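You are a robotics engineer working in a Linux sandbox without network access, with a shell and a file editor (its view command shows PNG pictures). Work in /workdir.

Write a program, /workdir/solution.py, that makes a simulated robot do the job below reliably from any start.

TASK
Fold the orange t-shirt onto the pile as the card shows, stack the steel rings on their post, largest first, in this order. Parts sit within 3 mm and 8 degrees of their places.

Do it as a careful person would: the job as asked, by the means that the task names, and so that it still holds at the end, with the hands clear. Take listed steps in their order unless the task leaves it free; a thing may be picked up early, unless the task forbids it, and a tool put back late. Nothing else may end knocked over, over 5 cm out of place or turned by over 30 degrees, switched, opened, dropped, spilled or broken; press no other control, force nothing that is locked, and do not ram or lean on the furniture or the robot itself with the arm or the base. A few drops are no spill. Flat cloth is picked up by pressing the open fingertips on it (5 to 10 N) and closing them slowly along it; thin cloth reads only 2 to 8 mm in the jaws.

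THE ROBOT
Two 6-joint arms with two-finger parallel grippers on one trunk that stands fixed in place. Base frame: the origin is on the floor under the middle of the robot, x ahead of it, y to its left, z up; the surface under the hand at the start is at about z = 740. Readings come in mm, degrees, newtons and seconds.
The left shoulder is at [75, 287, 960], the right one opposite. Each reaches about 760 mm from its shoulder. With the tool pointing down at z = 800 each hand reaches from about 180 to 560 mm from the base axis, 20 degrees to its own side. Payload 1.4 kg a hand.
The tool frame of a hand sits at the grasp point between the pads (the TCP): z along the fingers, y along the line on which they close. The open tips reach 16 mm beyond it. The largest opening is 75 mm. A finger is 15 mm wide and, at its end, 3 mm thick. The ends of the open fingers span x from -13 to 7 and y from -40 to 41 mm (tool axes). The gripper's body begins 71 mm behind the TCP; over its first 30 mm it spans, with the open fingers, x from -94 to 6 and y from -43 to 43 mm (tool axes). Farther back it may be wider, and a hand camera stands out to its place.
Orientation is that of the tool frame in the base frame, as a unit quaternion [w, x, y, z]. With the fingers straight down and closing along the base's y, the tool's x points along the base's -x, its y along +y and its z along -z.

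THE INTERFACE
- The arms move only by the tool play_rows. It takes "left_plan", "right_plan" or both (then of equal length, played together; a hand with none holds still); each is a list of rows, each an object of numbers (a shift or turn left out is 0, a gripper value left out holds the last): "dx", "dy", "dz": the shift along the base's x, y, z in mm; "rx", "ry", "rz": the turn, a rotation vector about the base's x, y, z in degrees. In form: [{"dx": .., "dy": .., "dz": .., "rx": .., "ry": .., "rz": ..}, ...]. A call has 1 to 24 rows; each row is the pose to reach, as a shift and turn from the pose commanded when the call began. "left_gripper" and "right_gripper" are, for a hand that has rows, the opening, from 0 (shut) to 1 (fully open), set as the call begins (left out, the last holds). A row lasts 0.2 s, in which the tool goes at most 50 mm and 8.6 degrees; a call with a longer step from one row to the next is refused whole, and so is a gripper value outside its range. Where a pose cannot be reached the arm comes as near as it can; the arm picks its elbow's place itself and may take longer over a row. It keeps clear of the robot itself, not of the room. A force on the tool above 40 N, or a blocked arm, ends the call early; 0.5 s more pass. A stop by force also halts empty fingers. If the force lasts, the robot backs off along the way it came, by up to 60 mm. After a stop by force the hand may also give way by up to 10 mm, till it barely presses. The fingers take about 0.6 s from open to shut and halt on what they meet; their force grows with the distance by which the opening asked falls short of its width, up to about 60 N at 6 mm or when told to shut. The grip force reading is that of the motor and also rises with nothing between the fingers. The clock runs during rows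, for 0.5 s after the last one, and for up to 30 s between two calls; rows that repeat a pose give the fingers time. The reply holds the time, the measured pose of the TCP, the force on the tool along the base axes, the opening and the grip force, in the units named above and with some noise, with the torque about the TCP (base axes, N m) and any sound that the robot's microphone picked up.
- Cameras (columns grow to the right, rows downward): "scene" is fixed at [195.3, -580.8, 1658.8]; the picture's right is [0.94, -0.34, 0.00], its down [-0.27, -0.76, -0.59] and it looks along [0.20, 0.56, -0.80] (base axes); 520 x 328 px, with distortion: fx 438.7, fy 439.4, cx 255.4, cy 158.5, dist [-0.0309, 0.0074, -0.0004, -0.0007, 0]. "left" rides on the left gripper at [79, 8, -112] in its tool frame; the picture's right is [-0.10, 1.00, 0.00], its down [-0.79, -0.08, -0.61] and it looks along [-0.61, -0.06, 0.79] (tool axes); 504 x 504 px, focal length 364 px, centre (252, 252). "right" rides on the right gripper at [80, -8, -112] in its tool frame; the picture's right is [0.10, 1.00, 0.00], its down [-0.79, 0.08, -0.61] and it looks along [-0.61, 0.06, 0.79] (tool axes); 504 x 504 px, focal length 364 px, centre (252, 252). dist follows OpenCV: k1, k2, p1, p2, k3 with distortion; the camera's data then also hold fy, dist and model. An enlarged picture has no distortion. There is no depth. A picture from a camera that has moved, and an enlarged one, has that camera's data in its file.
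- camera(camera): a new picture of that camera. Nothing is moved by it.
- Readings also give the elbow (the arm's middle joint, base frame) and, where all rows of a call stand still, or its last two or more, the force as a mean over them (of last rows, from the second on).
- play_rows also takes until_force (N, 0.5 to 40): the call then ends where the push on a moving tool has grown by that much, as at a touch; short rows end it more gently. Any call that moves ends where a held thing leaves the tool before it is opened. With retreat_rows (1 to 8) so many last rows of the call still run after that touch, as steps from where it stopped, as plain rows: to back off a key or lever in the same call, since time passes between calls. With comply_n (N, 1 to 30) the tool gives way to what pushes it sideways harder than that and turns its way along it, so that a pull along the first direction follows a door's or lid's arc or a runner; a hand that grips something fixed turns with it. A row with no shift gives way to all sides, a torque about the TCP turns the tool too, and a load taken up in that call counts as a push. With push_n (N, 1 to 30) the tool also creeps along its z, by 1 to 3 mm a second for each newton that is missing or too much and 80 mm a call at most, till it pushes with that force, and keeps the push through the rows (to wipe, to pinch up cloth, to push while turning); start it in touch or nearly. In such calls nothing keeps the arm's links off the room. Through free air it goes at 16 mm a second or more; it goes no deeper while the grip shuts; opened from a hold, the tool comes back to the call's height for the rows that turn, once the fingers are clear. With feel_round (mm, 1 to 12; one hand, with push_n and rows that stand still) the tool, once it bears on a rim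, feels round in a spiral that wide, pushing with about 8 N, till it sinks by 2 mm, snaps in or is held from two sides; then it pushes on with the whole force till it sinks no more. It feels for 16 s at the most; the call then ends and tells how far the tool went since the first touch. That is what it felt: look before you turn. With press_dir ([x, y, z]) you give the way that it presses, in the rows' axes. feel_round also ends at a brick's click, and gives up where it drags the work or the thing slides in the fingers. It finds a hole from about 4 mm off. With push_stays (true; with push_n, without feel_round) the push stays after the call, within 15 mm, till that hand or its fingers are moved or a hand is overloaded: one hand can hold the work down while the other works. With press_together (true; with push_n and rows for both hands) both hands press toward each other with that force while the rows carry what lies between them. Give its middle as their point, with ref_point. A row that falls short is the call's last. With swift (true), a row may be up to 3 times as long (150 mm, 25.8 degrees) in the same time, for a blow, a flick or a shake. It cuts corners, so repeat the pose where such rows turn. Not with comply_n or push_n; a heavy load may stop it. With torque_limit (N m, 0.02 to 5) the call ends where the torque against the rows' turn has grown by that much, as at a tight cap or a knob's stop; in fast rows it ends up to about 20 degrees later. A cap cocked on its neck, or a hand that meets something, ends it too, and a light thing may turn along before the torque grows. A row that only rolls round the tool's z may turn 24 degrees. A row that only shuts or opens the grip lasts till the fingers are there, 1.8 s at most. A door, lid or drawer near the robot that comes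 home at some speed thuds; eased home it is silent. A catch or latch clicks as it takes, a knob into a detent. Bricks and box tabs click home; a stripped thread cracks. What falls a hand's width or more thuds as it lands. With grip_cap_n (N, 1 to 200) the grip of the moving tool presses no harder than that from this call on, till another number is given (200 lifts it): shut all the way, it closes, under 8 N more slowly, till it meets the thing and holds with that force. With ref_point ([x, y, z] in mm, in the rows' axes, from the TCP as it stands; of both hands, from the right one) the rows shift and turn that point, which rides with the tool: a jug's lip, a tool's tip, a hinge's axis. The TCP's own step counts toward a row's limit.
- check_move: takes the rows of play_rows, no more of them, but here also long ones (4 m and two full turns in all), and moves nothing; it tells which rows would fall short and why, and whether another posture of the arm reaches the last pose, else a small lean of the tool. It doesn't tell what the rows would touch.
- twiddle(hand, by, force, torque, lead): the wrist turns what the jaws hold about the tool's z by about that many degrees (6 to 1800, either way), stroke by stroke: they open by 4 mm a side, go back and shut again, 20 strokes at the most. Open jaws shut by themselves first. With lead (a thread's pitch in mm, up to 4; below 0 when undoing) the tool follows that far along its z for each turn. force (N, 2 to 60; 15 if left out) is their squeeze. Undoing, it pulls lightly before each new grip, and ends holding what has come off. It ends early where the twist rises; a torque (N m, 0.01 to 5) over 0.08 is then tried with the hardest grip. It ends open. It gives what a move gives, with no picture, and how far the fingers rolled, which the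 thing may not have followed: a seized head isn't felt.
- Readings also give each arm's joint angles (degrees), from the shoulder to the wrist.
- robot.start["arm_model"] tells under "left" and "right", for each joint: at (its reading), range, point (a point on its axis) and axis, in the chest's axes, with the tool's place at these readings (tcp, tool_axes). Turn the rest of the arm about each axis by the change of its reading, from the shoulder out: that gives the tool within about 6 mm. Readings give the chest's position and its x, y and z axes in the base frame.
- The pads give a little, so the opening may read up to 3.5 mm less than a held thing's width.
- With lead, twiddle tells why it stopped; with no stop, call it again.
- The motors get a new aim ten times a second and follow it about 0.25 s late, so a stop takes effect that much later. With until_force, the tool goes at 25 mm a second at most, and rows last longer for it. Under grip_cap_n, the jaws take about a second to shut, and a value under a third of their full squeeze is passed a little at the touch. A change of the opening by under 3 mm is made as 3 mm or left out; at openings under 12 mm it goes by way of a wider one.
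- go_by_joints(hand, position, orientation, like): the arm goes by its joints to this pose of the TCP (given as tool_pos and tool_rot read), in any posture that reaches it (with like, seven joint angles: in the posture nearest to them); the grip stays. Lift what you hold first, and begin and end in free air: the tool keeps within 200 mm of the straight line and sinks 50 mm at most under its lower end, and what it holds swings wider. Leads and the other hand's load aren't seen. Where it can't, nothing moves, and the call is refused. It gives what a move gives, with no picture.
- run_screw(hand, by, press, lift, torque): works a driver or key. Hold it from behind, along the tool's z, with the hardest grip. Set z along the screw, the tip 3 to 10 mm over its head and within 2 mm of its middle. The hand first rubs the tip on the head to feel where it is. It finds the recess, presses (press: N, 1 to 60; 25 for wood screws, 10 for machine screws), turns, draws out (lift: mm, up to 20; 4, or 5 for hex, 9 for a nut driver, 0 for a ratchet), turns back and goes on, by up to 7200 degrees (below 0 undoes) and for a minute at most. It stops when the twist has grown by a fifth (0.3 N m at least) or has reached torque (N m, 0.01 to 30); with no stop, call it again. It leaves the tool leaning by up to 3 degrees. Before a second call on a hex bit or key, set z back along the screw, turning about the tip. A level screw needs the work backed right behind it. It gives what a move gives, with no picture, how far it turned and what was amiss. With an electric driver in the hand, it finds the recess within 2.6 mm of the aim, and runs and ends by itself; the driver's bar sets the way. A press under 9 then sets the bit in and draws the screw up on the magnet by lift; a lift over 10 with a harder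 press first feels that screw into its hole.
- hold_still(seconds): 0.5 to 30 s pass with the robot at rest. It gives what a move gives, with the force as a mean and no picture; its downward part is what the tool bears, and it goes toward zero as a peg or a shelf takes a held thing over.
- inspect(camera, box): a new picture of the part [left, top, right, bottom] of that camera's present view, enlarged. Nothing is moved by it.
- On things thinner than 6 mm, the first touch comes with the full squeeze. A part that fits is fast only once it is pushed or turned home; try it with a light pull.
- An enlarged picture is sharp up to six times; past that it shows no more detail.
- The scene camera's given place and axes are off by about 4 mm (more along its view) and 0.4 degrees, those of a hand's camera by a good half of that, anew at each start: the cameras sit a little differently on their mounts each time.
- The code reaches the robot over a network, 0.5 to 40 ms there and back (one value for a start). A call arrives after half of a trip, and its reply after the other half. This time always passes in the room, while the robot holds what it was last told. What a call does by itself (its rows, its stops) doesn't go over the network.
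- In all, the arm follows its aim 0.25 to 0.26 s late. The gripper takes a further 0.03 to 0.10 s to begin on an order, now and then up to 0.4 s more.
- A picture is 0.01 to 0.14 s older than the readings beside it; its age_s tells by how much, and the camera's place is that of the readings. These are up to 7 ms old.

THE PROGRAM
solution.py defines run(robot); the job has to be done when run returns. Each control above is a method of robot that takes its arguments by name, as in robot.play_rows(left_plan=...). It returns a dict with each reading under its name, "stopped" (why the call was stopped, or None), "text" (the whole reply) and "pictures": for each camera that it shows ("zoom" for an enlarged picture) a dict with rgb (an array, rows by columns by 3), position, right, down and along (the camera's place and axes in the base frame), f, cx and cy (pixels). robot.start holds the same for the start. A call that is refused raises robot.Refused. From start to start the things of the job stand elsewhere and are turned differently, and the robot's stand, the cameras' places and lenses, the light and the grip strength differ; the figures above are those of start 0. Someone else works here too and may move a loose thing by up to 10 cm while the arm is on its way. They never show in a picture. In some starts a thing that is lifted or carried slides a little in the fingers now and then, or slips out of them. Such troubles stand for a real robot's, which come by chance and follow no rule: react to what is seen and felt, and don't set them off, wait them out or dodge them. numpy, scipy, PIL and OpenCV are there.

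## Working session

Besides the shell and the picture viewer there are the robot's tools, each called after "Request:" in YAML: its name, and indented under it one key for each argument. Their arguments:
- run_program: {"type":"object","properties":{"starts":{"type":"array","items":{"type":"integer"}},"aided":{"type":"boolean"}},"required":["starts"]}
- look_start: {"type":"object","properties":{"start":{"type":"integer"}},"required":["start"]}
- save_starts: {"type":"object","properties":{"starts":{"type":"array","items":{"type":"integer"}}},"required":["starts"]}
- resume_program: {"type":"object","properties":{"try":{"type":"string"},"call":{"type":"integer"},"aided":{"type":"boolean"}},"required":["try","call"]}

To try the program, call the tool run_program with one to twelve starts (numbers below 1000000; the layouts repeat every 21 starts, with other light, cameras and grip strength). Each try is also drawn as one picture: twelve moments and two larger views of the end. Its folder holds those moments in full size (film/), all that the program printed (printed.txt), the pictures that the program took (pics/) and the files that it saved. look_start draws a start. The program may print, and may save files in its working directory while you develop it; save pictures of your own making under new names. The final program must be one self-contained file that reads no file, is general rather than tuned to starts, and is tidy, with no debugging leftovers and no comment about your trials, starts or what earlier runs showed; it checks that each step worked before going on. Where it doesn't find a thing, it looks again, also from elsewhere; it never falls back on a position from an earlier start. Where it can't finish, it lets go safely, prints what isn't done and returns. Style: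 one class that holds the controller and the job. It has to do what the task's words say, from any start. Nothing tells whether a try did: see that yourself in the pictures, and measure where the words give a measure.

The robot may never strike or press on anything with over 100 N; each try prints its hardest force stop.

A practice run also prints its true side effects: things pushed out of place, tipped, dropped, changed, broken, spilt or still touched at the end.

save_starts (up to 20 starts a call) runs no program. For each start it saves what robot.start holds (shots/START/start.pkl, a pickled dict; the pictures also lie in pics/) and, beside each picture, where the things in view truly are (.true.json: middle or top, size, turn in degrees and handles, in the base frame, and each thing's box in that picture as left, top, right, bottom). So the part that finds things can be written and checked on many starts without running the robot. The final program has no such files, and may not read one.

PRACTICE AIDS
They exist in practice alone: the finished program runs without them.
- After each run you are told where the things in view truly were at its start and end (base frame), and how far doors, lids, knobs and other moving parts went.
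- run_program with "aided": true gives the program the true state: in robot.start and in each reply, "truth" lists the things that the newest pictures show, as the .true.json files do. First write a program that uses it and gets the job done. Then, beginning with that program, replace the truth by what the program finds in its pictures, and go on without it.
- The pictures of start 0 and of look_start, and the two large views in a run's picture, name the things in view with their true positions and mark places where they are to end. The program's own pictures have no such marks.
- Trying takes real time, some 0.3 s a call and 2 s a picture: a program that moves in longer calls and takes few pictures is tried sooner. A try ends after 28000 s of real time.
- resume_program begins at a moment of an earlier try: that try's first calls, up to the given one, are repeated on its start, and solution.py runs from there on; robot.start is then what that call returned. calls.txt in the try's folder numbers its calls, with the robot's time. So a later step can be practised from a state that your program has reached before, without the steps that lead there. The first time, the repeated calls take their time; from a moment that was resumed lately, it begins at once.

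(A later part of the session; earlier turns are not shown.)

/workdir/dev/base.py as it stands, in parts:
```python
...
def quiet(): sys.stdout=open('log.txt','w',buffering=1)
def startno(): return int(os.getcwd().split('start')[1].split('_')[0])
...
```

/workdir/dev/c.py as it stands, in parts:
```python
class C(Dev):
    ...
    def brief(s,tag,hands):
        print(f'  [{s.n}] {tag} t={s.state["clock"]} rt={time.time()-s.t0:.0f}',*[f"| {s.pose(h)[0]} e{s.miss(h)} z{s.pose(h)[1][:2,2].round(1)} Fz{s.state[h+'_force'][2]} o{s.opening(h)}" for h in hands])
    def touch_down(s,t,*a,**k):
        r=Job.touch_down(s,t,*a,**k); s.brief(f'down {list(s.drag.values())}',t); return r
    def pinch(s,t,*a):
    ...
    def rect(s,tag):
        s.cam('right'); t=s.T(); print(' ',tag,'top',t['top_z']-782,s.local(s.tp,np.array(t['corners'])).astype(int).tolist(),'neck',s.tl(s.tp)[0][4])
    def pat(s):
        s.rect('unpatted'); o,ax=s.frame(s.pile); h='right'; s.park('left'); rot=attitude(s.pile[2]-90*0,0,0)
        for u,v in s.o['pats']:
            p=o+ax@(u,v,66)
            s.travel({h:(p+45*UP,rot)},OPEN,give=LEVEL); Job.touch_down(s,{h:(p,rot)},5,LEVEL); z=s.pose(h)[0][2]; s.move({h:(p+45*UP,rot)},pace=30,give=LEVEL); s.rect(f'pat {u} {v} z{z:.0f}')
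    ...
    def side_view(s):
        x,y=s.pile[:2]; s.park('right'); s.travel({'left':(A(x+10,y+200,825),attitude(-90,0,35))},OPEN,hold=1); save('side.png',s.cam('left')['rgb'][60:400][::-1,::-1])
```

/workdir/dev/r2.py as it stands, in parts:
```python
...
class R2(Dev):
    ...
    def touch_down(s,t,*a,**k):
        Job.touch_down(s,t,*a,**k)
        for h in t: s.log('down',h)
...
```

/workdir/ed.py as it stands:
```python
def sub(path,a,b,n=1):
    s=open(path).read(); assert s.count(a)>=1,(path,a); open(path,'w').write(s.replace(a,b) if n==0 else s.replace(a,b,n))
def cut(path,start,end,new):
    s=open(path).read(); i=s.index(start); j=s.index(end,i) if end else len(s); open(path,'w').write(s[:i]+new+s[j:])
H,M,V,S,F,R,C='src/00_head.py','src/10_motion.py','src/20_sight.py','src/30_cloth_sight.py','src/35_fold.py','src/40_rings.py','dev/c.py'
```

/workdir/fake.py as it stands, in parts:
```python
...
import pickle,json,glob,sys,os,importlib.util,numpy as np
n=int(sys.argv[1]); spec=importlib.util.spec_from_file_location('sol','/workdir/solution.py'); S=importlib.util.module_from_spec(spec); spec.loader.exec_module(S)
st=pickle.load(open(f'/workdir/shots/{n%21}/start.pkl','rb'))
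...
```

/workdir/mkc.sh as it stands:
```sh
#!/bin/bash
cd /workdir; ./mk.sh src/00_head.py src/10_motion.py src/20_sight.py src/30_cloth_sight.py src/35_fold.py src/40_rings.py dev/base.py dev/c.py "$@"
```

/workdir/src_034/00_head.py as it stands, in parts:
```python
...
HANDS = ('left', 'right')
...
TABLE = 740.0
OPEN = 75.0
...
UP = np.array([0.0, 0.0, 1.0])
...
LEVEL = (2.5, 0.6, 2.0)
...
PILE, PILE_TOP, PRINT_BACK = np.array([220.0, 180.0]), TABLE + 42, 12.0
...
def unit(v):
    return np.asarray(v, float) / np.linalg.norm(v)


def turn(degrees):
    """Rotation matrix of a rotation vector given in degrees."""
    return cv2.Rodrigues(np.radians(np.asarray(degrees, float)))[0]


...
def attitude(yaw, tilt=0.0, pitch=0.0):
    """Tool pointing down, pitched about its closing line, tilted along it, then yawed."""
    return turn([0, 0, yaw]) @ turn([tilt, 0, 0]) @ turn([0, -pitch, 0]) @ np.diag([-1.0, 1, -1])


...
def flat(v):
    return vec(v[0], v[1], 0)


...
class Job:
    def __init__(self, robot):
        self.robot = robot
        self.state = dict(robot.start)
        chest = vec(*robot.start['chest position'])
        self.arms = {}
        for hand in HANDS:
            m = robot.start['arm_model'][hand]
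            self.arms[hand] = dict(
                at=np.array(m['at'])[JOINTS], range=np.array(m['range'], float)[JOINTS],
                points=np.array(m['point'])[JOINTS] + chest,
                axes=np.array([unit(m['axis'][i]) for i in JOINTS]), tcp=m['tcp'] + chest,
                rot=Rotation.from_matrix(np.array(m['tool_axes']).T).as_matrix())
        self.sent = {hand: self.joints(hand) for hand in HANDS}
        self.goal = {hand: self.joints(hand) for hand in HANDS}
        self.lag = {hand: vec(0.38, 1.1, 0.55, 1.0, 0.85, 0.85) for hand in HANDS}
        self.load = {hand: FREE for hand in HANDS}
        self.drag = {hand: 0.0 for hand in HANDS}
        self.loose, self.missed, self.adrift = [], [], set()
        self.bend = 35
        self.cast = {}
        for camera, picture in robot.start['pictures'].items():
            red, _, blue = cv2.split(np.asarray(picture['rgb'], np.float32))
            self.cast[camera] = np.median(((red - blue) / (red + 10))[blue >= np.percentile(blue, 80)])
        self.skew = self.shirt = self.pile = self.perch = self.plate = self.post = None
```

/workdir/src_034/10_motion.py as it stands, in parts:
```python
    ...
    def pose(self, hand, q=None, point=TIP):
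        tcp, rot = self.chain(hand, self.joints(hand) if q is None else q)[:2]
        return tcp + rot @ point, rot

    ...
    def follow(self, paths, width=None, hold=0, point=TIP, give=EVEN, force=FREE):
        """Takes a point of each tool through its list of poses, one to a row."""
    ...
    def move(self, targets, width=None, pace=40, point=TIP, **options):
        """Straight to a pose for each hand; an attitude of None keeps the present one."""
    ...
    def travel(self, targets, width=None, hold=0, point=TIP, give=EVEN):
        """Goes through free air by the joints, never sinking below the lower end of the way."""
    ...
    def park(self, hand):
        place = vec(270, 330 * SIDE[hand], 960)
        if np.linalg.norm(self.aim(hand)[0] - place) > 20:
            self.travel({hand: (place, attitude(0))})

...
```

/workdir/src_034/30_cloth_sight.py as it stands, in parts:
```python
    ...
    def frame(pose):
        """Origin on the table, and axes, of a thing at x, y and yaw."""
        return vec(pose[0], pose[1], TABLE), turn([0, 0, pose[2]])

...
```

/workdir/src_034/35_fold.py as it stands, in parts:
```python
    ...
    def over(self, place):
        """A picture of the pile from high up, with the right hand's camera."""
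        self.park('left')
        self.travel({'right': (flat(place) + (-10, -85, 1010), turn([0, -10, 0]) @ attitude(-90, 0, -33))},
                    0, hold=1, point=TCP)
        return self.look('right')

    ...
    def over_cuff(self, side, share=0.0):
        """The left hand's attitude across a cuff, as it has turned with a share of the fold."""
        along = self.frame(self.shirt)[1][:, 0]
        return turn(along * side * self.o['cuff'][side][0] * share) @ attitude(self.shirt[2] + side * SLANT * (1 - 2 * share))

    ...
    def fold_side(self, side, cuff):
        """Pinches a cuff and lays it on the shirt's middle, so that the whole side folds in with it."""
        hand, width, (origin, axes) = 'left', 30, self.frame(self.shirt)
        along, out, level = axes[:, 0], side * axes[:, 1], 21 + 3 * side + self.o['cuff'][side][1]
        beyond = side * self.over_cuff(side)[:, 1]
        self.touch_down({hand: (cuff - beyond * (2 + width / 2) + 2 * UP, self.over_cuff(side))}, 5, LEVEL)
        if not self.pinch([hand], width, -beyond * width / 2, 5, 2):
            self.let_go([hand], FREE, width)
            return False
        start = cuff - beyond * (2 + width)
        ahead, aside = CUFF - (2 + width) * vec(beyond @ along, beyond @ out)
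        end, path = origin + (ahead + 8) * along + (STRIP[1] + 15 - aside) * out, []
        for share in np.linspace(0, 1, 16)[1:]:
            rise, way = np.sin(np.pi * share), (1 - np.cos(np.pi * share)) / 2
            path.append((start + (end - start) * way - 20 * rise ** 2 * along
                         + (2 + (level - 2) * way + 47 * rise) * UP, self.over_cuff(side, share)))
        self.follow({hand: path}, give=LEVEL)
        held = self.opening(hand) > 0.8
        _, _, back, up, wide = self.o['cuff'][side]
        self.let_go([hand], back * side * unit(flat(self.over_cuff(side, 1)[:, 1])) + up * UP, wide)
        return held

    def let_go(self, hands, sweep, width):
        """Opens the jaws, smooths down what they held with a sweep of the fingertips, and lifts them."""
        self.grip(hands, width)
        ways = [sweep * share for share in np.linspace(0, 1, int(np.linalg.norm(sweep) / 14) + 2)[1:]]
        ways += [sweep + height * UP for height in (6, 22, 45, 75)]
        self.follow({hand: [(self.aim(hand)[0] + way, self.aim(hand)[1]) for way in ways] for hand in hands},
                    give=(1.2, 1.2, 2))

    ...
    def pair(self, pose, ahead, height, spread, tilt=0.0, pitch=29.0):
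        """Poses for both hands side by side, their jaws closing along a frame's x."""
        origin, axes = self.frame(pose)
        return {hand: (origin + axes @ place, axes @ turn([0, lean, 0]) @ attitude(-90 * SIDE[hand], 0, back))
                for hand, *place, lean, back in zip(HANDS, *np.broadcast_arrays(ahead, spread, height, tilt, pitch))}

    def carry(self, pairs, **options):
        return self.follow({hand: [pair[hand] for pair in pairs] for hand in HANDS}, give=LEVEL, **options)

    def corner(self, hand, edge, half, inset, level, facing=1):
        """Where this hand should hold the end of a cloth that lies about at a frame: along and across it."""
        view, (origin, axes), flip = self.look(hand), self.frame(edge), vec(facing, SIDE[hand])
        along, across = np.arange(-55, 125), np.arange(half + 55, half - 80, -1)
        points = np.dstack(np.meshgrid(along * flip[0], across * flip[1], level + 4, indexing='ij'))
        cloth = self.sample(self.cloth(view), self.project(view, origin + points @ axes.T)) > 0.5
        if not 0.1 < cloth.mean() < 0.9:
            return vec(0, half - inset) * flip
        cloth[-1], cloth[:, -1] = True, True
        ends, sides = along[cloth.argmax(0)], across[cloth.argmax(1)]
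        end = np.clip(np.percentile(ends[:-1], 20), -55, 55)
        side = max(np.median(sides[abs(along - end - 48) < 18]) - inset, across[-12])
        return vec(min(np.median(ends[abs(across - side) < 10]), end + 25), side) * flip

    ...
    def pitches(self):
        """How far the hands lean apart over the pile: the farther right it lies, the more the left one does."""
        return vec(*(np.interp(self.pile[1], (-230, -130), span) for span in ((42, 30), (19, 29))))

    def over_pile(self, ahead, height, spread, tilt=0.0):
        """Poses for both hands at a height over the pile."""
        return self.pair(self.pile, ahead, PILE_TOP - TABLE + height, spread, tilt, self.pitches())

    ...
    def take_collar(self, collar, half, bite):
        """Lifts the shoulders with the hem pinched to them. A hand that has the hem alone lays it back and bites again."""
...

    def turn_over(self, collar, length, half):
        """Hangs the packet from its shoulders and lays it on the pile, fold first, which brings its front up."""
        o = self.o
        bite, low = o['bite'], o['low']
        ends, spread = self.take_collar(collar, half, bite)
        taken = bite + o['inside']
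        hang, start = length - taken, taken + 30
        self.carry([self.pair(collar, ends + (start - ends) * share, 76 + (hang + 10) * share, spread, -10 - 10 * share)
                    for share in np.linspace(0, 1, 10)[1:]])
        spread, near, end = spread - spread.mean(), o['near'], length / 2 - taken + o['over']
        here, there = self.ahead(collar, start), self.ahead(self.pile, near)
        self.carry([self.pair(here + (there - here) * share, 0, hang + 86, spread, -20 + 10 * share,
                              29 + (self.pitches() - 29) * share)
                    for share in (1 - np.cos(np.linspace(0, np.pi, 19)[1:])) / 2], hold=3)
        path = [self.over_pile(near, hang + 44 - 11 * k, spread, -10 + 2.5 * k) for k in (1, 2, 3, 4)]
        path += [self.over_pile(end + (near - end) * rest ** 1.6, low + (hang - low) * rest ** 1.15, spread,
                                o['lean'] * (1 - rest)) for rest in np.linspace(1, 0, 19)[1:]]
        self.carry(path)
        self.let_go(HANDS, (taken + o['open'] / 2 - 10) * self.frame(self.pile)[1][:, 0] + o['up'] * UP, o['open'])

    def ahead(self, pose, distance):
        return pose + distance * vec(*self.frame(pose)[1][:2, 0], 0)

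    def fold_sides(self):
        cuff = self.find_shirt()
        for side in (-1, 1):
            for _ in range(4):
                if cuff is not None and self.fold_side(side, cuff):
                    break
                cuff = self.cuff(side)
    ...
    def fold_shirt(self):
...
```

```bash
cd /workdir && cat > e35.py <<'EOF'
import sys; sys.path.insert(0,'/workdir')
from ed import *
sub(F,"return turn(along * side * self.o['cuff'][side][0] * share) @ attitude(","return turn(-25 * along * side * share) @ attitude(")
sub(F,"21 + 3 * side + self.o['cuff'][side][1]","31 + 3 * side")
sub(F,"""        _, _, back, up, wide = self.o['cuff'][side]
        self.let_go([hand], back * side * unit(flat(self.over_cuff(side, 1)[:, 1])) + up * UP, wide)
""","""        self.let_go([hand], FREE, 60)
""")
cut(F,"    def carry(self, pairs","    def corner(",'''    def carry(self, pairs, **options):
        """Takes both hands through their poses; after a stop they go on beyond the nearest one."""
        for _ in range(3):
            if self.follow({hand: [pair[hand] for pair in pairs] for hand in HANDS}, give=LEVEL, **options):
                break
            nearest = np.argmin([np.linalg.norm(pair['left'][0] - self.pose('left')[0]) for pair in pairs])
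            pairs = pairs[min(nearest + 2, len(pairs) - 1):]

''')
cut(F,"    def turn_over(","    def ahead(",'''    def turn_over(self, collar, length, half):
        """Hangs the packet from its shoulders and draws it over the pile's near edge, which brings its front up."""
        o = self.o
        ends, spread = self.take_collar(collar, half, o['bite'])
        hang, start, near, end, low = o['hang'] + (length - 225) * 0.5, 112, o['near'], o['end'], o['low']
        self.carry([self.pair(collar, ends + (start - ends) * share, 76 + (hang - 14) * share, spread, -10 - 10 * share)
                    for share in np.linspace(0, 1, 11)[1:]])
        spread, here, there = spread - spread.mean(), self.ahead(collar, start), self.ahead(self.pile, near)
        self.carry([self.pair(here + (there - here) * share, 0, hang + 62, spread, -20 + 14 * share,
                              29 + (self.pitches() - 29) * share)
                    for share in (1 - np.cos(np.linspace(0, np.pi, 19)[1:])) / 2], hold=3)
        top = hang - o['dip']
        path = [self.over_pile(near, top + (20 + o['dip']) * rest, spread, 3 - 9 * rest) for rest in (0.7, 0.4, 0.15, 0)]
        path += [self.over_pile(end + (near - end) * rest ** o['bulge'], low + (top - low) * rest ** 1.15, spread,
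                                3 + (o['lean'] - 3) * (1 - rest)) for rest in np.linspace(1, 0, 19)[1:]]
        self.carry(path)
        self.let_go(HANDS, o['sweep'] * self.frame(self.pile)[1][:, 0] + o['up'] * UP, o['open'])

    def pat(self):
        """Presses the packet flat on the pile."""
        (origin, axes), rot = self.frame(self.pile), attitude(self.pile[2])
        self.park('left')
        for ahead, aside in self.o['pats']:
            place = origin + axes @ (ahead, aside, PILE_TOP - TABLE + 24)
            self.travel({'right': (place + 45 * UP, rot)}, OPEN, give=LEVEL)
            self.touch_down({'right': (place, rot)}, 5, LEVEL)
            self.move({'right': (place + 45 * UP, rot)}, pace=30, give=LEVEL)

''')
sub(F,"""        self.bend = 35""","""        self.pat()
        self.bend = 35""")
cut(C,"    def pat(s):","    rn=0","""    def pat(s):
        s.rect('unpatted'); s.tag='pat'; Job.pat(s); s.tag=''; s.rect('patted')
""")
sub(C,"s.brief(f'down {list(s.drag.values())}',t); return r","s.brief(f'down {list(s.drag.values())}',t); return r")
EOF
python3 e35.py
cat > dev/c3.py <<'EOF'

import traceback
def run(robot):
    quiet(); b=C(robot); k=startno()//21%12
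    b.o=dict(short=(62,70)[k%2],hemlean=-10,bite=70,tilt=12,inside=12,slide=.5,lean=28,low=26,up=0,open=50,sweep=90,
             near=-132,hang=186,dip=(18,4,18)[k//2%3],end=(62,62,70)[k//2%3],bulge=(1.6,1.3)[k//6],
             pats=((60,0),(0,0),(-60,0))); print(b.o)
    try:
        try: b.fold_shirt(); b.bend=52; b.over(b.perch); b.side_view()
        except Unfinished as e: print('UNFINISHED',e); b.tag=''; b.let_go(HANDS,FREE,60)
    except Exception: print(traceback.format_exc())
EOF
./mkc.sh dev/r2.py dev/c3.py && for n in 0 11; do timeout 250 python3 fake.py $n /workdir/fk.py 2>&1 | tail -3; tail -22 /tmp/f_start$n/log.txt | cut -c1-220; done
```

```text
  [167] laid t=278.6 rt=20 | [327.4 294.4 745. ] e[-4.9  2.7 -6.6] z[ 0.1 -0.5] Fz0.5 o3
  corner [-3.  65.3]  [176] down [6.0, 6.0] t=288.4 rt=20 | [258.1 294.6 748.7] e[-31.    5.    3.8] z[ 0.2 -0.5] Fz0.5 o70.0
  corner [-6.  58.3]  [181] down [6.0, 6.0] t=293.4 rt=21 | [257.1 288.2 748.5] e[-32.1   5.6   3.8] z[ 0.1 -0.4] Fz0.5 o70.0
  [187] shut t=296.4 rt=21 | [317.4 290.4 745.1] e[-5.5  7.4  0.5] z[ 0.2 -0.4] Fz0.5 o3
  held {'left': array([70.9, 65.8, -3.1])} [[-63, -96, 2], [-62, 236, 2], [283, 323, 3], [283, -181, 3], [371, 70, 2]] top 8.0
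  [190] carried t=299.0 rt=21 | [342.5 290.2 816.3] e[ 4.1 -2.4  7.4] z[ 0.2 -0.5] Fz0.5 o3 | [330.2 123.1 825.9] e[ 4.   4.6 16.8] z[0.1 0.5] Fz0.2 o3
  lifted [[-63, -96, 2], [-62, 236, 2], [283, 323, 3], [283, -181, 3], [371, 70, 2]] top 8.0
  behind left False
  behind right False
  [195] carried t=304.0 rt=22 | [358.8 292.  991.6] e[ 0.3 -0.9  7.4] z[ 0.3 -0.5] Fz0.5 o3 | [365.3 114.7 992.8] e[ 4.8 -4.2  8.6] z[0.3 0.5] Fz0.2 o3
  [196] carried t=313.4 rt=22 | [154.7 -79.2 986.7] e[ 1.7 -8.6  2.5] z[ 0.1 -0.5] Fz0.5 o3 | [ 161.  -247.   988.4] e[-1.5 -2.8  4.3] z[0.1 0.3] Fz0.2 o3
  hang [[-87, 306, 2], [-72, 639, 2], [276, 711, 3], [256, 206, 3], [354, 455, 2]] top 8.0
  [199] carried t=323.2 rt=23 | [346.3 -58.6 803.6] e[-0.4  1.4 -4.4] z[-0.4 -0.6] Fz0.5 o3 | [ 356.  -232.9  806.2] e[-0.2  0.8 -1.8] z[-0.5  0.4] Fz0.2 o3
  [199] laid t=323.2 rt=23 | [346.3 -58.6 803.6] e[-0.4  1.4 -4.4] z[-0.4 -0.6] Fz0.5 o3 | [ 356.  -232.9  806.2] e[-0.2  0.8 -1.8] z[-0.5  0.4] Fz0.2 o3
  laid [[-87, 306, 2], [-72, 639, 2], [276, 711, 3], [256, 206, 3], [354, 455, 2]] top 8.0
  freed [[-87, 306, 2], [-72, 639, 2], [276, 711, 3], [256, 206, 3], [354, 455, 2]] top 8.0
  unpatted top -34.0 [[-72, 639], [-87, 306], [256, 206], [276, 711]] neck [354, 455, 2]
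  [212] down [6.0, 6.0] t=341.2 rt=24 | [ 345.3 -146.7  743.3] e[-4.2  0.3 -0.9] z[-0. -0.] Fz0.2 o75.0
  [219] down [6.0, 6.0] t=349.3 rt=24 | [ 289.8 -153.9  743.3] e[ 0.3 -3.6  2.9] z[-0. -0.] Fz0.2 o75.0
  [227] down [6.0, 6.0] t=358.3 rt=25 | [ 230.1 -153.1  743.3] e[0.4 0.4 2.9] z[ 0. -0.] Fz0.2 o75.0
  patted top -34.0 [[-72, 639], [-87, 306], [256, 206], [276, 711]] neck [354, 455, 2]
RESULT rect [[-72, 639], [-87, 306], [256, 206], [276, 711]] own [[-87, 306, 2], [-72, 639, 2], [276, 711, 3], [256, 206, 3], [354, 455, 2]] top 8.0 pile [ 288. -175.    3.]
  [149] laid t=237.9 rt=12 | [324.9 223.3 743.8] e[-5.9  1.6 -6.6] z[ 0.2 -0.5] Fz0.9 o3
  corner [-3.  63.4]  [158] down [6.0, 6.0] t=247.7 rt=12 | [256.2 228.5 747.4] e[-42.5  15.1   3.4] z[ 0.1 -0.4] Fz0.9 o70.0
  corner [-6.  54.4]  [163] down [6.0, 6.0] t=252.9 rt=13 | [256.3 221.1 747.3] e[-43.   16.7   3.2] z[ 0.1 -0.4] Fz0.9 o70.0
  [169] shut t=255.9 rt=13 | [315.8 219.8 744.7] e[-17.1  13.2   0.5] z[ 0.2 -0.4] Fz0.9 o3
  held {'left': array([60.1, 68.6, -4.3])} [[-63, -97, 2], [-62, 235, 2], [283, 321, 3], [282, -183, 3], [371, 68, 2]] top 8.0
  [172] carried t=258.5 rt=13 | [341.8 221.8 815.2] e[ 5.2 -1.4  7.5] z[ 0.2 -0.5] Fz0.9 o3 | [353.1  -0.8 821.8] e[ 6.4 -0.2 13.3] z[0.1 0.5] Fz-0.4 o3
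  lifted [[-63, -97, 2], [-62, 235, 2], [283, 321, 3], [282, -183, 3], [371, 68, 2]] top 8.0
  behind left False
  behind right False
  [177] carried t=263.5 rt=13 | [367.9 227.3 990.4] e[0.5 2.  6.1] z[ 0.3 -0.5] Fz0.9 o3 | [388.2  -6.6 996.5] e[ 5.8 -8.5 12.2] z[0.3 0.5] Fz-0.4 o3
  [178] carried t=272.9 rt=14 | [153.8 -54.  987.4] e[ 1.9 -8.5  3.1] z[ 0.1 -0.5] Fz0.9 o3 | [ 162.9 -276.7  981.9] e[-3.3 -9.6 -3.4] z[0.2 0.3] Fz-0.4 o3
  hang [[-78, 288, 2], [-89, 621, 2], [254, 718, 3], [269, 213, 3], [349, 469, 2]] top 8.0
  [181] carried t=282.7 rt=14 | [345.2 -34.1 804.1] e[-0.3  1.1 -3.9] z[-0.4 -0.6] Fz0.9 o3 | [ 357.2 -263.8  806.8] e[-0.3 -5.  -1.2] z[-0.5  0.4] Fz-0.4 o3
  [181] laid t=282.7 rt=14 | [345.2 -34.1 804.1] e[-0.3  1.1 -3.9] z[-0.4 -0.6] Fz0.9 o3 | [ 357.2 -263.8  806.8] e[-0.3 -5.  -1.2] z[-0.5  0.4] Fz-0.4 o3
  laid [[-78, 288, 2], [-89, 621, 2], [254, 718, 3], [269, 213, 3], [349, 469, 2]] top 8.0
  freed [[-78, 288, 2], [-89, 621, 2], [254, 718, 3], [269, 213, 3], [349, 469, 2]] top 8.0
  unpatted top -34.0 [[-89, 621], [-78, 288], [269, 213], [254, 718]] neck [349, 469, 2]
  [195] down [6.0, 6.0] t=303.0 rt=15 | [ 347.7 -151.4  743.4] e[-1.9 -4.2  3. ] z[ 0. -0.] Fz-0.4 o75.0
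  [202] down [6.0, 6.0] t=311.1 rt=15 | [ 290.4 -154.2  743.4] e[ 0.8 -3.9  2.9] z[ 0. -0.] Fz-0.4 o75.0
  [210] down [6.0, 6.0] t=320.1 rt=16 | [ 232.6 -157.4  743.4] e[ 2.9 -3.9  2.9] z[ 0. -0.] Fz-0.4 o75.0
  patted top -34.0 [[-89, 621], [-78, 288], [269, 213], [254, 718]] neck [349, 469, 2]
RESULT rect [[-89, 621], [-78, 288], [269, 213], [254, 718]] own [[-78, 288, 2], [-89, 621, 2], [254, 718, 3], [269, 213, 3], [349, 469, 2]] top 8.0 pile [ 293. -240.    2.]
```

Request:
run_program:
  starts: [2524,2548,2572,2595,2618,2640,2662,2685,2707,2720,2735,2751]
  aided: true

```text
start 2524: the program ran to its end; ended at 255 s after 169 calls; force stops 0; side effects: none; picture: runs/035_start2524/film.png
truly, at the start (base frame, mm): orange t-shirt middle [446.0, 179.0, 742.0], its own corners (two of the hem, then the upper outer ends) [[228.0, -4.0, 742.0], [203.0, 328.0, 742.0], [542.0, 440.0, 743.0], [580.0, -64.0, 743.0]], the middle of its top edge [648.0, 195.0, 742.0], 100% lying open; large ballast ring middle [530.0, -280.0, 746.0], turned -90.0 degrees; medium ballast ring middle [640.0, -117.0, 746.0], turned 70.0 degrees; small ballast ring middle [604.0, -238.0, 746.0], turned 67.0 degrees; tiny ballast ring middle [541.0, -379.0, 746.0], turned 68.0 degrees; probe box middle [280.0, -460.0, 755.0], turned -87.0 degrees; gauge block box middle [370.0, -460.0, 754.0], turned -94.0 degrees; brown carton left bottom flap middle [300.0, -660.0, 748.0], turned to 0.0 degrees (shut 90.0, open 0.0); brown carton front bottom flap middle [296.0, -695.0, 742.0], turned to 0.0 degrees (shut 90.0, open 0.0); brown carton left wall middle [385.0, -660.0, 748.0], turned to 2.0 degrees (shut 90.0, open 0.0); load cell box middle [460.0, -460.0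, 760.0], turned -85.0 degrees; brown carton middle [385.0, -695.0, 742.0], turned -90.0 degrees; folded orange t-shirt middle [341.0, -236.0, 771.0], turned -87.0 degrees; folded orange t-shirt middle [352.0, -230.0, 750.0], turned -90.0 degrees; brown carton left top flap middle [470.0, -660.0, 748.0], turned to 0.0 degrees (shut 90.0, open 0.0); brown carton front top flap middle [474.0, -695.0, 742.0], turned to 0.0 degrees (shut 90.0, open 0.0)
truly, at the end (base frame, mm): orange t-shirt middle [346.0, -233.0, 795.0], its own corners (two of the hem, then the upper outer ends) [[449.0, -183.0, 815.0], [437.0, -276.0, 787.0], [364.0, -163.0, 793.0], [356.0, -296.0, 796.0]], the middle of its top edge [441.0, -221.0, 805.0], 24% lying open; large ballast ring middle [530.0, -280.0, 746.0], turned -90.0 degrees; medium ballast ring middle [640.0, -117.0, 746.0], turned 70.0 degrees; small ballast ring middle [604.0, -238.0, 746.0], turned 67.0 degrees; tiny ballast ring middle [541.0, -379.0, 746.0], turned 68.0 degrees; folded orange t-shirt middle [341.0, -236.0, 771.0], turned -87.0 degrees; folded orange t-shirt middle [352.0, -230.0, 750.0], turned -90.0 degrees; probe box middle [280.0, -460.0, 755.0], turned -87.0 degrees; gauge block box middle [370.0, -460.0, 754.0], turned -94.0 degrees; load cell box middle [460.0, -460.0, 760.0], turned -85.0 degrees; brown carton left bottom flap middle [300.0, -660.0, 748.0], turned to 0.0 degrees (shut 90.0, open 0.0); address label middle [610.0, -480.0, 815.0], turned -90.0 degrees; brown carton left wall middle [385.0, -660.0, 748.0], turned to 2.0 degrees (shut 90.0, open 0.0); brown carton front bottom flap middle [296.0, -695.0, 742.0], turned to 0.0 degrees (shut 90.0, open 0.0); label feeder middle [636.0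, -480.0, 777.0], turned -90.0 degrees; brown carton left top flap middle [470.0, -660.0, 748.0], turned to 0.0 degrees (shut 90.0, open 0.0)
truly, parts that move: brown carton left bottom flap turns from 90 (shut) to 0 (open) degrees: 0 at the start, 0 to 0 on the way, 0 at the end; brown carton front bottom flap turns from 90 (shut) to 0 (open) degrees: 0 at the start, 0 to 0 on the way, 0 at the end; brown carton left wall turns from 90 (shut) to 0 (open) degrees: 2 at the start, 2 to 2 on the way, 2 at the end; brown carton left top flap turns from 90 (shut) to 0 (open) degrees: 0 at the start, 0 to 0 on the way, 0 at the end; brown carton front top flap turns from 90 (shut) to 0 (open) degrees: 0 at the start, 0 to 0 on the way, 0 at the end; brown carton back bottom flap turns from 90 (shut) to 0 (open) degrees: 0 at the start, 0 to 0 on the way, 0 at the end

start 2548: the program ran to its end; ended at 249 s after 166 calls; force stops 0; side effects: none; picture: runs/035_start2548/film.png
truly, at the start (base frame, mm): orange t-shirt middle [421.0, 270.0, 742.0], its own corners (two of the hem, then the upper outer ends) [[202.0, 88.0, 742.0], [178.0, 420.0, 742.0], [518.0, 530.0, 743.0], [553.0, 27.0, 743.0]], the middle of its top edge [623.0, 285.0, 742.0], 100% lying open; large ballast ring middle [614.0, -129.0, 746.0], turned -100.0 degrees; medium ballast ring middle [569.0, -46.0, 746.0], turned 90.0 degrees; small ballast ring middle [477.0, 10.0, 746.0], turned 97.0 degrees; tiny ballast ring middle [400.0, -273.0, 746.0], turned -11.0 degrees; folded orange t-shirt middle [287.0, -106.0, 771.0], turned -88.0 degrees; folded orange t-shirt middle [298.0, -101.0, 750.0], turned -90.0 degrees; probe box middle [230.0, -360.0, 755.0],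 turned -87.0 degrees; gauge block box middle [320.0, -360.0, 754.0], turned -94.0 degrees; load cell box middle [410.0, -360.0, 760.0], turned -85.0 degrees; address label middle [560.0, -380.0, 815.0], turned -90.0 degrees
truly, at the end (base frame, mm): orange t-shirt middle [292.0, -88.0, 795.0], its own corners (two of the hem, then the upper outer ends) [[393.0, -47.0, 800.0], [396.0, -125.0, 800.0], [312.0, -41.0, 790.0], [316.0, -138.0, 800.0]], the middle of its top edge [393.0, -84.0, 802.0], 25% lying open; large ballast ring middle [614.0, -129.0, 746.0], turned -100.0 degrees; medium ballast ring middle [569.0, -46.0, 746.0], turned 90.0 degrees; small ballast ring middle [477.0, 10.0, 746.0], turned 97.0 degrees; tiny ballast ring middle [400.0, -273.0, 746.0], turned -11.0 degrees; probe box middle [230.0, -360.0, 755.0], turned -87.0 degrees; gauge block box middle [320.0, -360.0, 754.0], turned -94.0 degrees; folded orange t-shirt middle [287.0, -106.0, 771.0], turned -88.0 degrees; folded orange t-shirt middle [298.0, -101.0, 750.0], turned -90.0 degrees; load cell box middle [410.0, -360.0, 760.0], turned -85.0 degrees; brown carton left bottom flap middle [250.0, -560.0, 748.0], turned to 0.0 degrees (shut 90.0, open 0.0); brown carton left wall middle [335.0, -560.0, 748.0], turned to 2.0 degrees (shut 90.0, open 0.0); address label middle [560.0, -380.0, 815.0], turned -90.0 degrees; brown carton front bottom flap middle [246.0, -595.0, 742.0], turned to 0.0 degrees (shut 90.0, open 0.0); brown carton left top flap middle [420.0, -560.0, 748.0], turned to 0.0 degrees (shut 90.0, open 0.0); brown carton middle [335.0, -595.0, 742.0], turned -90.0 degrees
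truly, parts that move: brown carton left bottom flap turns from 90 (shut) to 0 (open) degrees: 0 at the start, 0 to 0 on the way, 0 at the end; brown carton left wall turns from 90 (shut) to 0 (open) degrees: 2 at the start, 2 to 2 on the way, 2 at the end; brown carton left top flap turns from 90 (shut) to 0 (open) degrees: 0 at the start, 0 to 0 on the way, 0 at the end; brown carton front bottom flap turns from 90 (shut) to 0 (open) degrees: 0 at the start, 0 to 0 on the way, 0 at the end; brown carton back bottom flap turns from 90 (shut) to 0 (open) degrees: 0 at the start, 0 to 0 on the way, 0 at the end; brown carton front top flap turns from 90 (shut) to 0 (open) degrees: 0 at the start, 0 to 0 on the way, 0 at the end; brown carton back wall turns from 90 (shut) to 0 (open) degrees: 178 at the start, 178 to 178 on the way, 178 at the end; brown carton back top flap turns from 90 (shut) to 0 (open) degrees: 0 at the start, 0 to 0 on the way, 0 at the end

start 2572: the program ran to its end; ended at 262 s after 174 calls; force stops 0; side effects: none; picture: runs/035_start2572/film.png
truly, at the start (base frame, mm): orange t-shirt middle [420.0, 279.0, 742.0], its own corners (two of the hem, then the upper outer ends) [[200.0, 98.0, 742.0], [178.0, 431.0, 742.0], [518.0, 539.0, 743.0], [551.0, 35.0, 743.0]], the middle of its top edge [622.0, 293.0, 742.0], 100% lying open; large ballast ring middle [503.0, -189.0, 746.0], turned -78.0 degrees; medium ballast ring middle [591.0, -198.0, 746.0], turned -132.0 degrees; small ballast ring middle [607.0, -20.0, 746.0], turned -10.0 degrees; tiny ballast ring middle [414.0, 36.0, 746.0], turned 160.0 degrees; folded orange t-shirt middle [285.0, -148.0, 771.0], turned -90.0 degrees; folded orange t-shirt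 middle [295.0, -144.0, 750.0], turned -92.0 degrees; gauge block box middle [320.0, -360.0, 754.0], turned -94.0 degrees; probe box middle [230.0, -360.0, 755.0], turned -87.0 degrees; load cell box middle [410.0, -360.0, 760.0], turned -85.0 degrees; address label middle [560.0, -380.0, 815.0], turned -90.0 degrees; label feeder middle [586.0, -380.0, 777.0], turned -90.0 degrees
truly, at the end (base frame, mm): orange t-shirt middle [299.0, -133.0, 796.0], its own corners (two of the hem, then the upper outer ends) [[410.0, -108.0, 787.0], [392.0, -185.0, 789.0], [341.0, -72.0, 793.0], [331.0, -165.0, 804.0]], the middle of its top edge [388.0, -127.0, 795.0], 24% lying open; large ballast ring middle [503.0, -189.0, 746.0], turned -78.0 degrees; medium ballast ring middle [591.0, -198.0, 746.0], turned -132.0 degrees; small ballast ring middle [607.0, -20.0, 746.0], turned -10.0 degrees; tiny ballast ring middle [414.0, 36.0, 746.0], turned 160.0 degrees; probe box middle [230.0, -360.0, 755.0], turned -87.0 degrees; gauge block box middle [320.0, -360.0, 754.0], turned -94.0 degrees; folded orange t-shirt middle [285.0, -148.0, 771.0], turned -90.0 degrees; folded orange t-shirt middle [295.0, -144.0, 750.0], turned -92.0 degrees; load cell box middle [410.0, -360.0, 760.0], turned -85.0 degrees; brown carton left bottom flap middle [250.0, -560.0, 748.0], turned to 0.0 degrees (shut 90.0, open 0.0); brown carton left wall middle [335.0, -560.0, 748.0], turned to 2.0 degrees (shut 90.0, open 0.0); address label middle [560.0, -380.0, 815.0], turned -90.0 degrees; brown carton front bottom flap middle [246.0, -595.0, 742.0], turned to 0.0 degrees (shut 90.0, open 0.0); brown carton left top flap middle [420.0, -560.0, 748.0], turned to 0.0 degrees (shut 90.0, open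 0.0); brown carton middle [335.0, -595.0, 742.0], turned -90.0 degrees
truly, parts that move: brown carton left top flap turns from 90 (shut) to 0 (open) degrees: 0 at the start, 0 to 0 on the way, 0 at the end; brown carton left bottom flap turns from 90 (shut) to 0 (open) degrees: 0 at the start, 0 to 0 on the way, 0 at the end; brown carton left wall turns from 90 (shut) to 0 (open) degrees: 2 at the start, 2 to 2 on the way, 2 at the end; brown carton front top flap turns from 90 (shut) to 0 (open) degrees: 0 at the start, 0 to 0 on the way, 0 at the end; brown carton front bottom flap turns from 90 (shut) to 0 (open) degrees: 0 at the start, 0 to 0 on the way, 0 at the end

start 2595: the program ran to its end; ended at 251 s after 167 calls; force stops 1, the hardest at 40 N; side effects: none; picture: runs/035_start2595/film.png
truly, at the start (base frame, mm): orange t-shirt middle [418.0, 311.0, 742.0], its own corners (two of the hem, then the upper outer ends) [[199.0, 128.0, 742.0], [175.0, 460.0, 742.0], [514.0, 571.0, 743.0], [551.0, 67.0, 743.0]], the middle of its top edge [620.0, 326.0, 742.0], 100% lying open; large ballast ring middle [514.0, -241.0, 746.0], turned -34.0 degrees; medium ballast ring middle [600.0, -14.0, 746.0], turned 71.0 degrees; small ballast ring middle [494.0, -150.0, 746.0], turned 54.0 degrees; tiny ballast ring middle [592.0, -126.0, 746.0], turned 91.0 degrees; probe box middle [230.0, -360.0, 755.0], turned -87.0 degrees; brown carton left bottom flap middle [250.0, -560.0, 748.0], turned to 0.0 degrees (shut 90.0, open 0.0); gauge block box middle [320.0, -360.0, 754.0], turned -94.0 degrees; brown carton left wall middle [335.0, -560.0, 748.0], turned to 2.0 degrees (shut 90.0, open 0.0); brown carton front bottom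 flap middle [246.0, -595.0, 742.0], turned to 0.0 degrees (shut 90.0, open 0.0); brown carton middle [335.0, -595.0, 742.0], turned -90.0 degrees; load cell box middle [410.0, -360.0, 760.0], turned -85.0 degrees; brown carton left top flap middle [420.0, -560.0, 748.0], turned to 0.0 degrees (shut 90.0, open 0.0); brown carton front top flap middle [424.0, -595.0, 742.0], turned to 0.0 degrees (shut 90.0, open 0.0); folded orange t-shirt middle [284.0, -126.0, 771.0], turned -90.0 degrees; folded orange t-shirt middle [294.0, -123.0, 750.0], turned -92.0 degrees
truly, at the end (base frame, mm): orange t-shirt middle [284.0, -117.0, 795.0], its own corners (two of the hem, then the upper outer ends) [[401.0, -60.0, 791.0], [391.0, -178.0, 796.0], [284.0, -48.0, 791.0], [302.0, -184.0, 803.0]], the middle of its top edge [368.0, -116.0, 793.0], 25% lying open; large ballast ring middle [514.0, -241.0, 746.0], turned -34.0 degrees; medium ballast ring middle [600.0, -14.0, 746.0], turned 71.0 degrees; small ballast ring middle [494.0, -150.0, 746.0], turned 54.0 degrees; tiny ballast ring middle [592.0, -126.0, 746.0], turned 91.0 degrees; probe box middle [230.0, -360.0, 755.0], turned -87.0 degrees; gauge block box middle [320.0, -360.0, 754.0], turned -94.0 degrees; folded orange t-shirt middle [284.0, -126.0, 771.0], turned -90.0 degrees; folded orange t-shirt middle [294.0, -123.0, 750.0], turned -92.0 degrees; load cell box middle [410.0, -360.0, 760.0], turned -85.0 degrees; brown carton left bottom flap middle [250.0, -560.0, 748.0], turned to 0.0 degrees (shut 90.0, open 0.0); brown carton left wall middle [335.0, -560.0, 748.0], turned to 2.0 degrees (shut 90.0, open 0.0); address label middle [560.0, -380.0, 815.0], turned -90.0 degrees; brown carton front bottom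 flap middle [246.0, -595.0, 742.0], turned to 0.0 degrees (shut 90.0, open 0.0); brown carton left top flap middle [420.0, -560.0, 748.0], turned to 0.0 degrees (shut 90.0, open 0.0); brown carton middle [335.0, -595.0, 742.0], turned -90.0 degrees
truly, parts that move: brown carton left bottom flap turns from 90 (shut) to 0 (open) degrees: 0 at the start, 0 to 0 on the way, 0 at the end; brown carton left wall turns from 90 (shut) to 0 (open) degrees: 2 at the start, 2 to 2 on the way, 2 at the end; brown carton front bottom flap turns from 90 (shut) to 0 (open) degrees: 0 at the start, 0 to 0 on the way, 0 at the end; brown carton left top flap turns from 90 (shut) to 0 (open) degrees: 0 at the start, 0 to 0 on the way, 0 at the end; brown carton front top flap turns from 90 (shut) to 0 (open) degrees: 0 at the start, 0 to 0 on the way, 0 at the end; brown carton back bottom flap turns from 90 (shut) to 0 (open) degrees: 0 at the start, 0 to 0 on the way, 0 at the end; brown carton back wall turns from 90 (shut) to 0 (open) degrees: 178 at the start, 178 to 178 on the way, 178 at the end; brown carton back top flap turns from 90 (shut) to 0 (open) degrees: 0 at the start, 0 to 0 on the way, 0 at the end

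start 2618: the program ran to its end; ended at 256 s after 171 calls; force stops 3, the hardest at 44 N; side effects: none; picture: runs/035_start2618/film.png
truly, at the start (base frame, mm): orange t-shirt middle [409.0, 222.0, 742.0], its own corners (two of the hem, then the upper outer ends) [[189.0, 40.0, 742.0], [167.0, 373.0, 742.0], [507.0, 481.0, 743.0], [540.0, -23.0, 743.0]], the middle of its top edge [611.0, 235.0, 742.0], 100% lying open; large ballast ring middle [552.0, -105.0, 746.0], turned 111.0 degrees; medium ballast ring middle [530.0, -307.0, 746.0], turned 14.0 degrees; small ballast ring middle [604.0, -298.0, 746.0], turned 34.0 degrees; tiny ballast ring middle [606.0, -206.0, 746.0], turned -111.0 degrees; probe box middle [230.0, -410.0, 755.0], turned -87.0 degrees; gauge block box middle [320.0, -410.0, 754.0], turned -94.0 degrees; brown carton left bottom flap middle [250.0, -610.0, 748.0], turned to 0.0 degrees (shut 90.0, open 0.0); brown carton left wall middle [335.0, -610.0, 748.0], turned to 2.0 degrees (shut 90.0, open 0.0); brown carton front bottom flap middle [246.0, -645.0, 742.0], turned to 0.0 degrees (shut 90.0, open 0.0); load cell box middle [410.0, -410.0, 760.0], turned -85.0 degrees; brown carton middle [335.0, -645.0, 742.0], turned -90.0 degrees; brown carton left top flap middle [420.0, -610.0, 748.0], turned to 0.0 degrees (shut 90.0, open 0.0); folded orange t-shirt middle [290.0, -202.0, 771.0], turned -89.0 degrees; folded orange t-shirt middle [300.0, -198.0, 750.0], turned -92.0 degrees; brown carton front top flap middle [424.0, -645.0, 742.0], turned to 0.0 degrees (shut 90.0, open 0.0)
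truly, at the end (base frame, mm): orange t-shirt middle [296.0, -217.0, 794.0], its own corners (two of the hem, then the upper outer ends) [[413.0, -170.0, 794.0], [426.0, -258.0, 814.0], [276.0, -159.0, 792.0], [311.0, -270.0, 795.0]], the middle of its top edge [372.0, -229.0, 812.0], 26% lying open; large ballast ring middle [552.0, -105.0, 746.0], turned 111.0 degrees; medium ballast ring middle [530.0, -307.0, 746.0], turned 14.0 degrees; small ballast ring middle [604.0, -298.0, 746.0], turned 34.0 degrees; tiny ballast ring middle [606.0, -206.0, 746.0], turned -111.0 degrees; folded orange t-shirt middle [290.0, -202.0, 771.0], turned -89.0 degrees; folded orange t-shirt middle [300.0, -198.0, 750.0], turned -92.0 degrees; probe box middle [230.0, -410.0, 755.0], turned -87.0 degrees; gauge block box middle [320.0, -410.0, 754.0], turned -94.0 degrees; load cell box middle [410.0, -410.0, 760.0], turned -85.0 degrees; address label middle [560.0, -430.0, 815.0], turned -90.0 degrees; brown carton left bottom flap middle [250.0, -610.0, 748.0], turned to 0.0 degrees (shut 90.0, open 0.0); brown carton left wall middle [335.0, -610.0, 748.0], turned to 2.0 degrees (shut 90.0, open 0.0); brown carton left top flap middle [420.0, -610.0, 748.0], turned to 0.0 degrees (shut 90.0, open 0.0); label feeder middle [586.0, -430.0, 777.0], turned -90.0 degrees; brown carton front bottom flap middle [246.0, -645.0, 742.0], turned to 0.0 degrees (shut 90.0, open 0.0)
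truly, parts that move: brown carton left bottom flap turns from 90 (shut) to 0 (open) degrees: 0 at the start, 0 to 0 on the way, 0 at the end; brown carton left wall turns from 90 (shut) to 0 (open) degrees: 2 at the start, 2 to 2 on the way, 2 at the end; brown carton front bottom flap turns from 90 (shut) to 0 (open) degrees: 0 at the start, 0 to 0 on the way, 0 at the end; brown carton left top flap turns from 90 (shut) to 0 (open) degrees: 0 at the start, 0 to 0 on the way, 0 at the end; brown carton front top flap turns from 90 (shut) to 0 (open) degrees: 0 at the start, 0 to 0 on the way, 0 at the end; brown carton back bottom flap turns from 90 (shut) to 0 (open) degrees: 0 at the start, 0 to 0 on the way, 0 at the end; brown carton back wall turns from 90 (shut) to 0 (open) degrees: 178 at the start, 178 to 178 on the way, 178 at the end

start 2640: the program ran to its end; ended at 250 s after 166 calls; force stops 0; side effects: none; picture: runs/035_start2640/film.png
truly, at the start (base frame, mm): orange t-shirt middle [412.0, 257.0, 742.0], its own corners (two of the hem, then the upper outer ends) [[185.0, 85.0, 742.0], [176.0, 418.0, 742.0], [520.0, 513.0, 743.0], [534.0, 8.0, 743.0]], the middle of its top edge [615.0, 263.0, 742.0], 100% lying open; large ballast ring middle [493.0, -220.0, 746.0], turned -93.0 degrees; medium ballast ring middle [603.0, -135.0, 746.0], turned 171.0 degrees; small ballast ring middle [517.0, -304.0, 746.0], turned -16.0 degrees; tiny ballast ring middle [571.0, -230.0, 746.0], turned -140.0 degrees; probe box middle [230.0, -410.0, 755.0], turned -87.0 degrees; gauge block box middle [320.0, -410.0, 754.0], turned -94.0 degrees; brown carton left bottom flap middle [250.0, -610.0, 748.0], turned to 0.0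 degrees (shut 90.0, open 0.0); brown carton left wall middle [335.0, -610.0, 748.0], turned to 2.0 degrees (shut 90.0, open 0.0); brown carton front bottom flap middle [246.0, -645.0, 742.0], turned to 0.0 degrees (shut 90.0, open 0.0); load cell box middle [410.0, -410.0, 760.0], turned -85.0 degrees; brown carton middle [335.0, -645.0, 742.0], turned -90.0 degrees; brown carton left top flap middle [420.0, -610.0, 748.0], turned to 0.0 degrees (shut 90.0, open 0.0); folded orange t-shirt middle [290.0, -198.0, 771.0], turned -87.0 degrees; brown carton front top flap middle [424.0, -645.0, 742.0], turned to 0.0 degrees (shut 90.0, open 0.0); folded orange t-shirt middle [301.0, -193.0, 750.0], turned -90.0 degrees
truly, at the end (base frame, mm): orange t-shirt middle [310.0, -204.0, 794.0], its own corners (two of the hem, then the upper outer ends) [[425.0, -131.0, 789.0], [416.0, -240.0, 784.0], [326.0, -139.0, 796.0], [328.0, -261.0, 804.0]], the middle of its top edge [398.0, -192.0, 791.0], 25% lying open; large ballast ring middle [493.0, -220.0, 746.0], turned -93.0 degrees; medium ballast ring middle [603.0, -135.0, 746.0], turned 171.0 degrees; small ballast ring middle [517.0, -304.0, 746.0], turned -16.0 degrees; tiny ballast ring middle [571.0, -230.0, 746.0], turned -140.0 degrees; folded orange t-shirt middle [290.0, -198.0, 771.0], turned -87.0 degrees; folded orange t-shirt middle [301.0, -193.0, 750.0], turned -90.0 degrees; probe box middle [230.0, -410.0, 755.0], turned -87.0 degrees; gauge block box middle [320.0, -410.0, 754.0], turned -94.0 degrees; load cell box middle [410.0, -410.0, 760.0], turned -85.0 degrees; address label middle [560.0, -430.0, 815.0], turned -90.0 degrees; brown carton left bottom flap middle [250.0, -610.0, 748.0], turned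 to 0.0 degrees (shut 90.0, open 0.0); brown carton left wall middle [335.0, -610.0, 748.0], turned to 2.0 degrees (shut 90.0, open 0.0); brown carton left top flap middle [420.0, -610.0, 748.0], turned to 0.0 degrees (shut 90.0, open 0.0); label feeder middle [586.0, -430.0, 777.0], turned -90.0 degrees; brown carton front bottom flap middle [246.0, -645.0, 742.0], turned to 0.0 degrees (shut 90.0, open 0.0)
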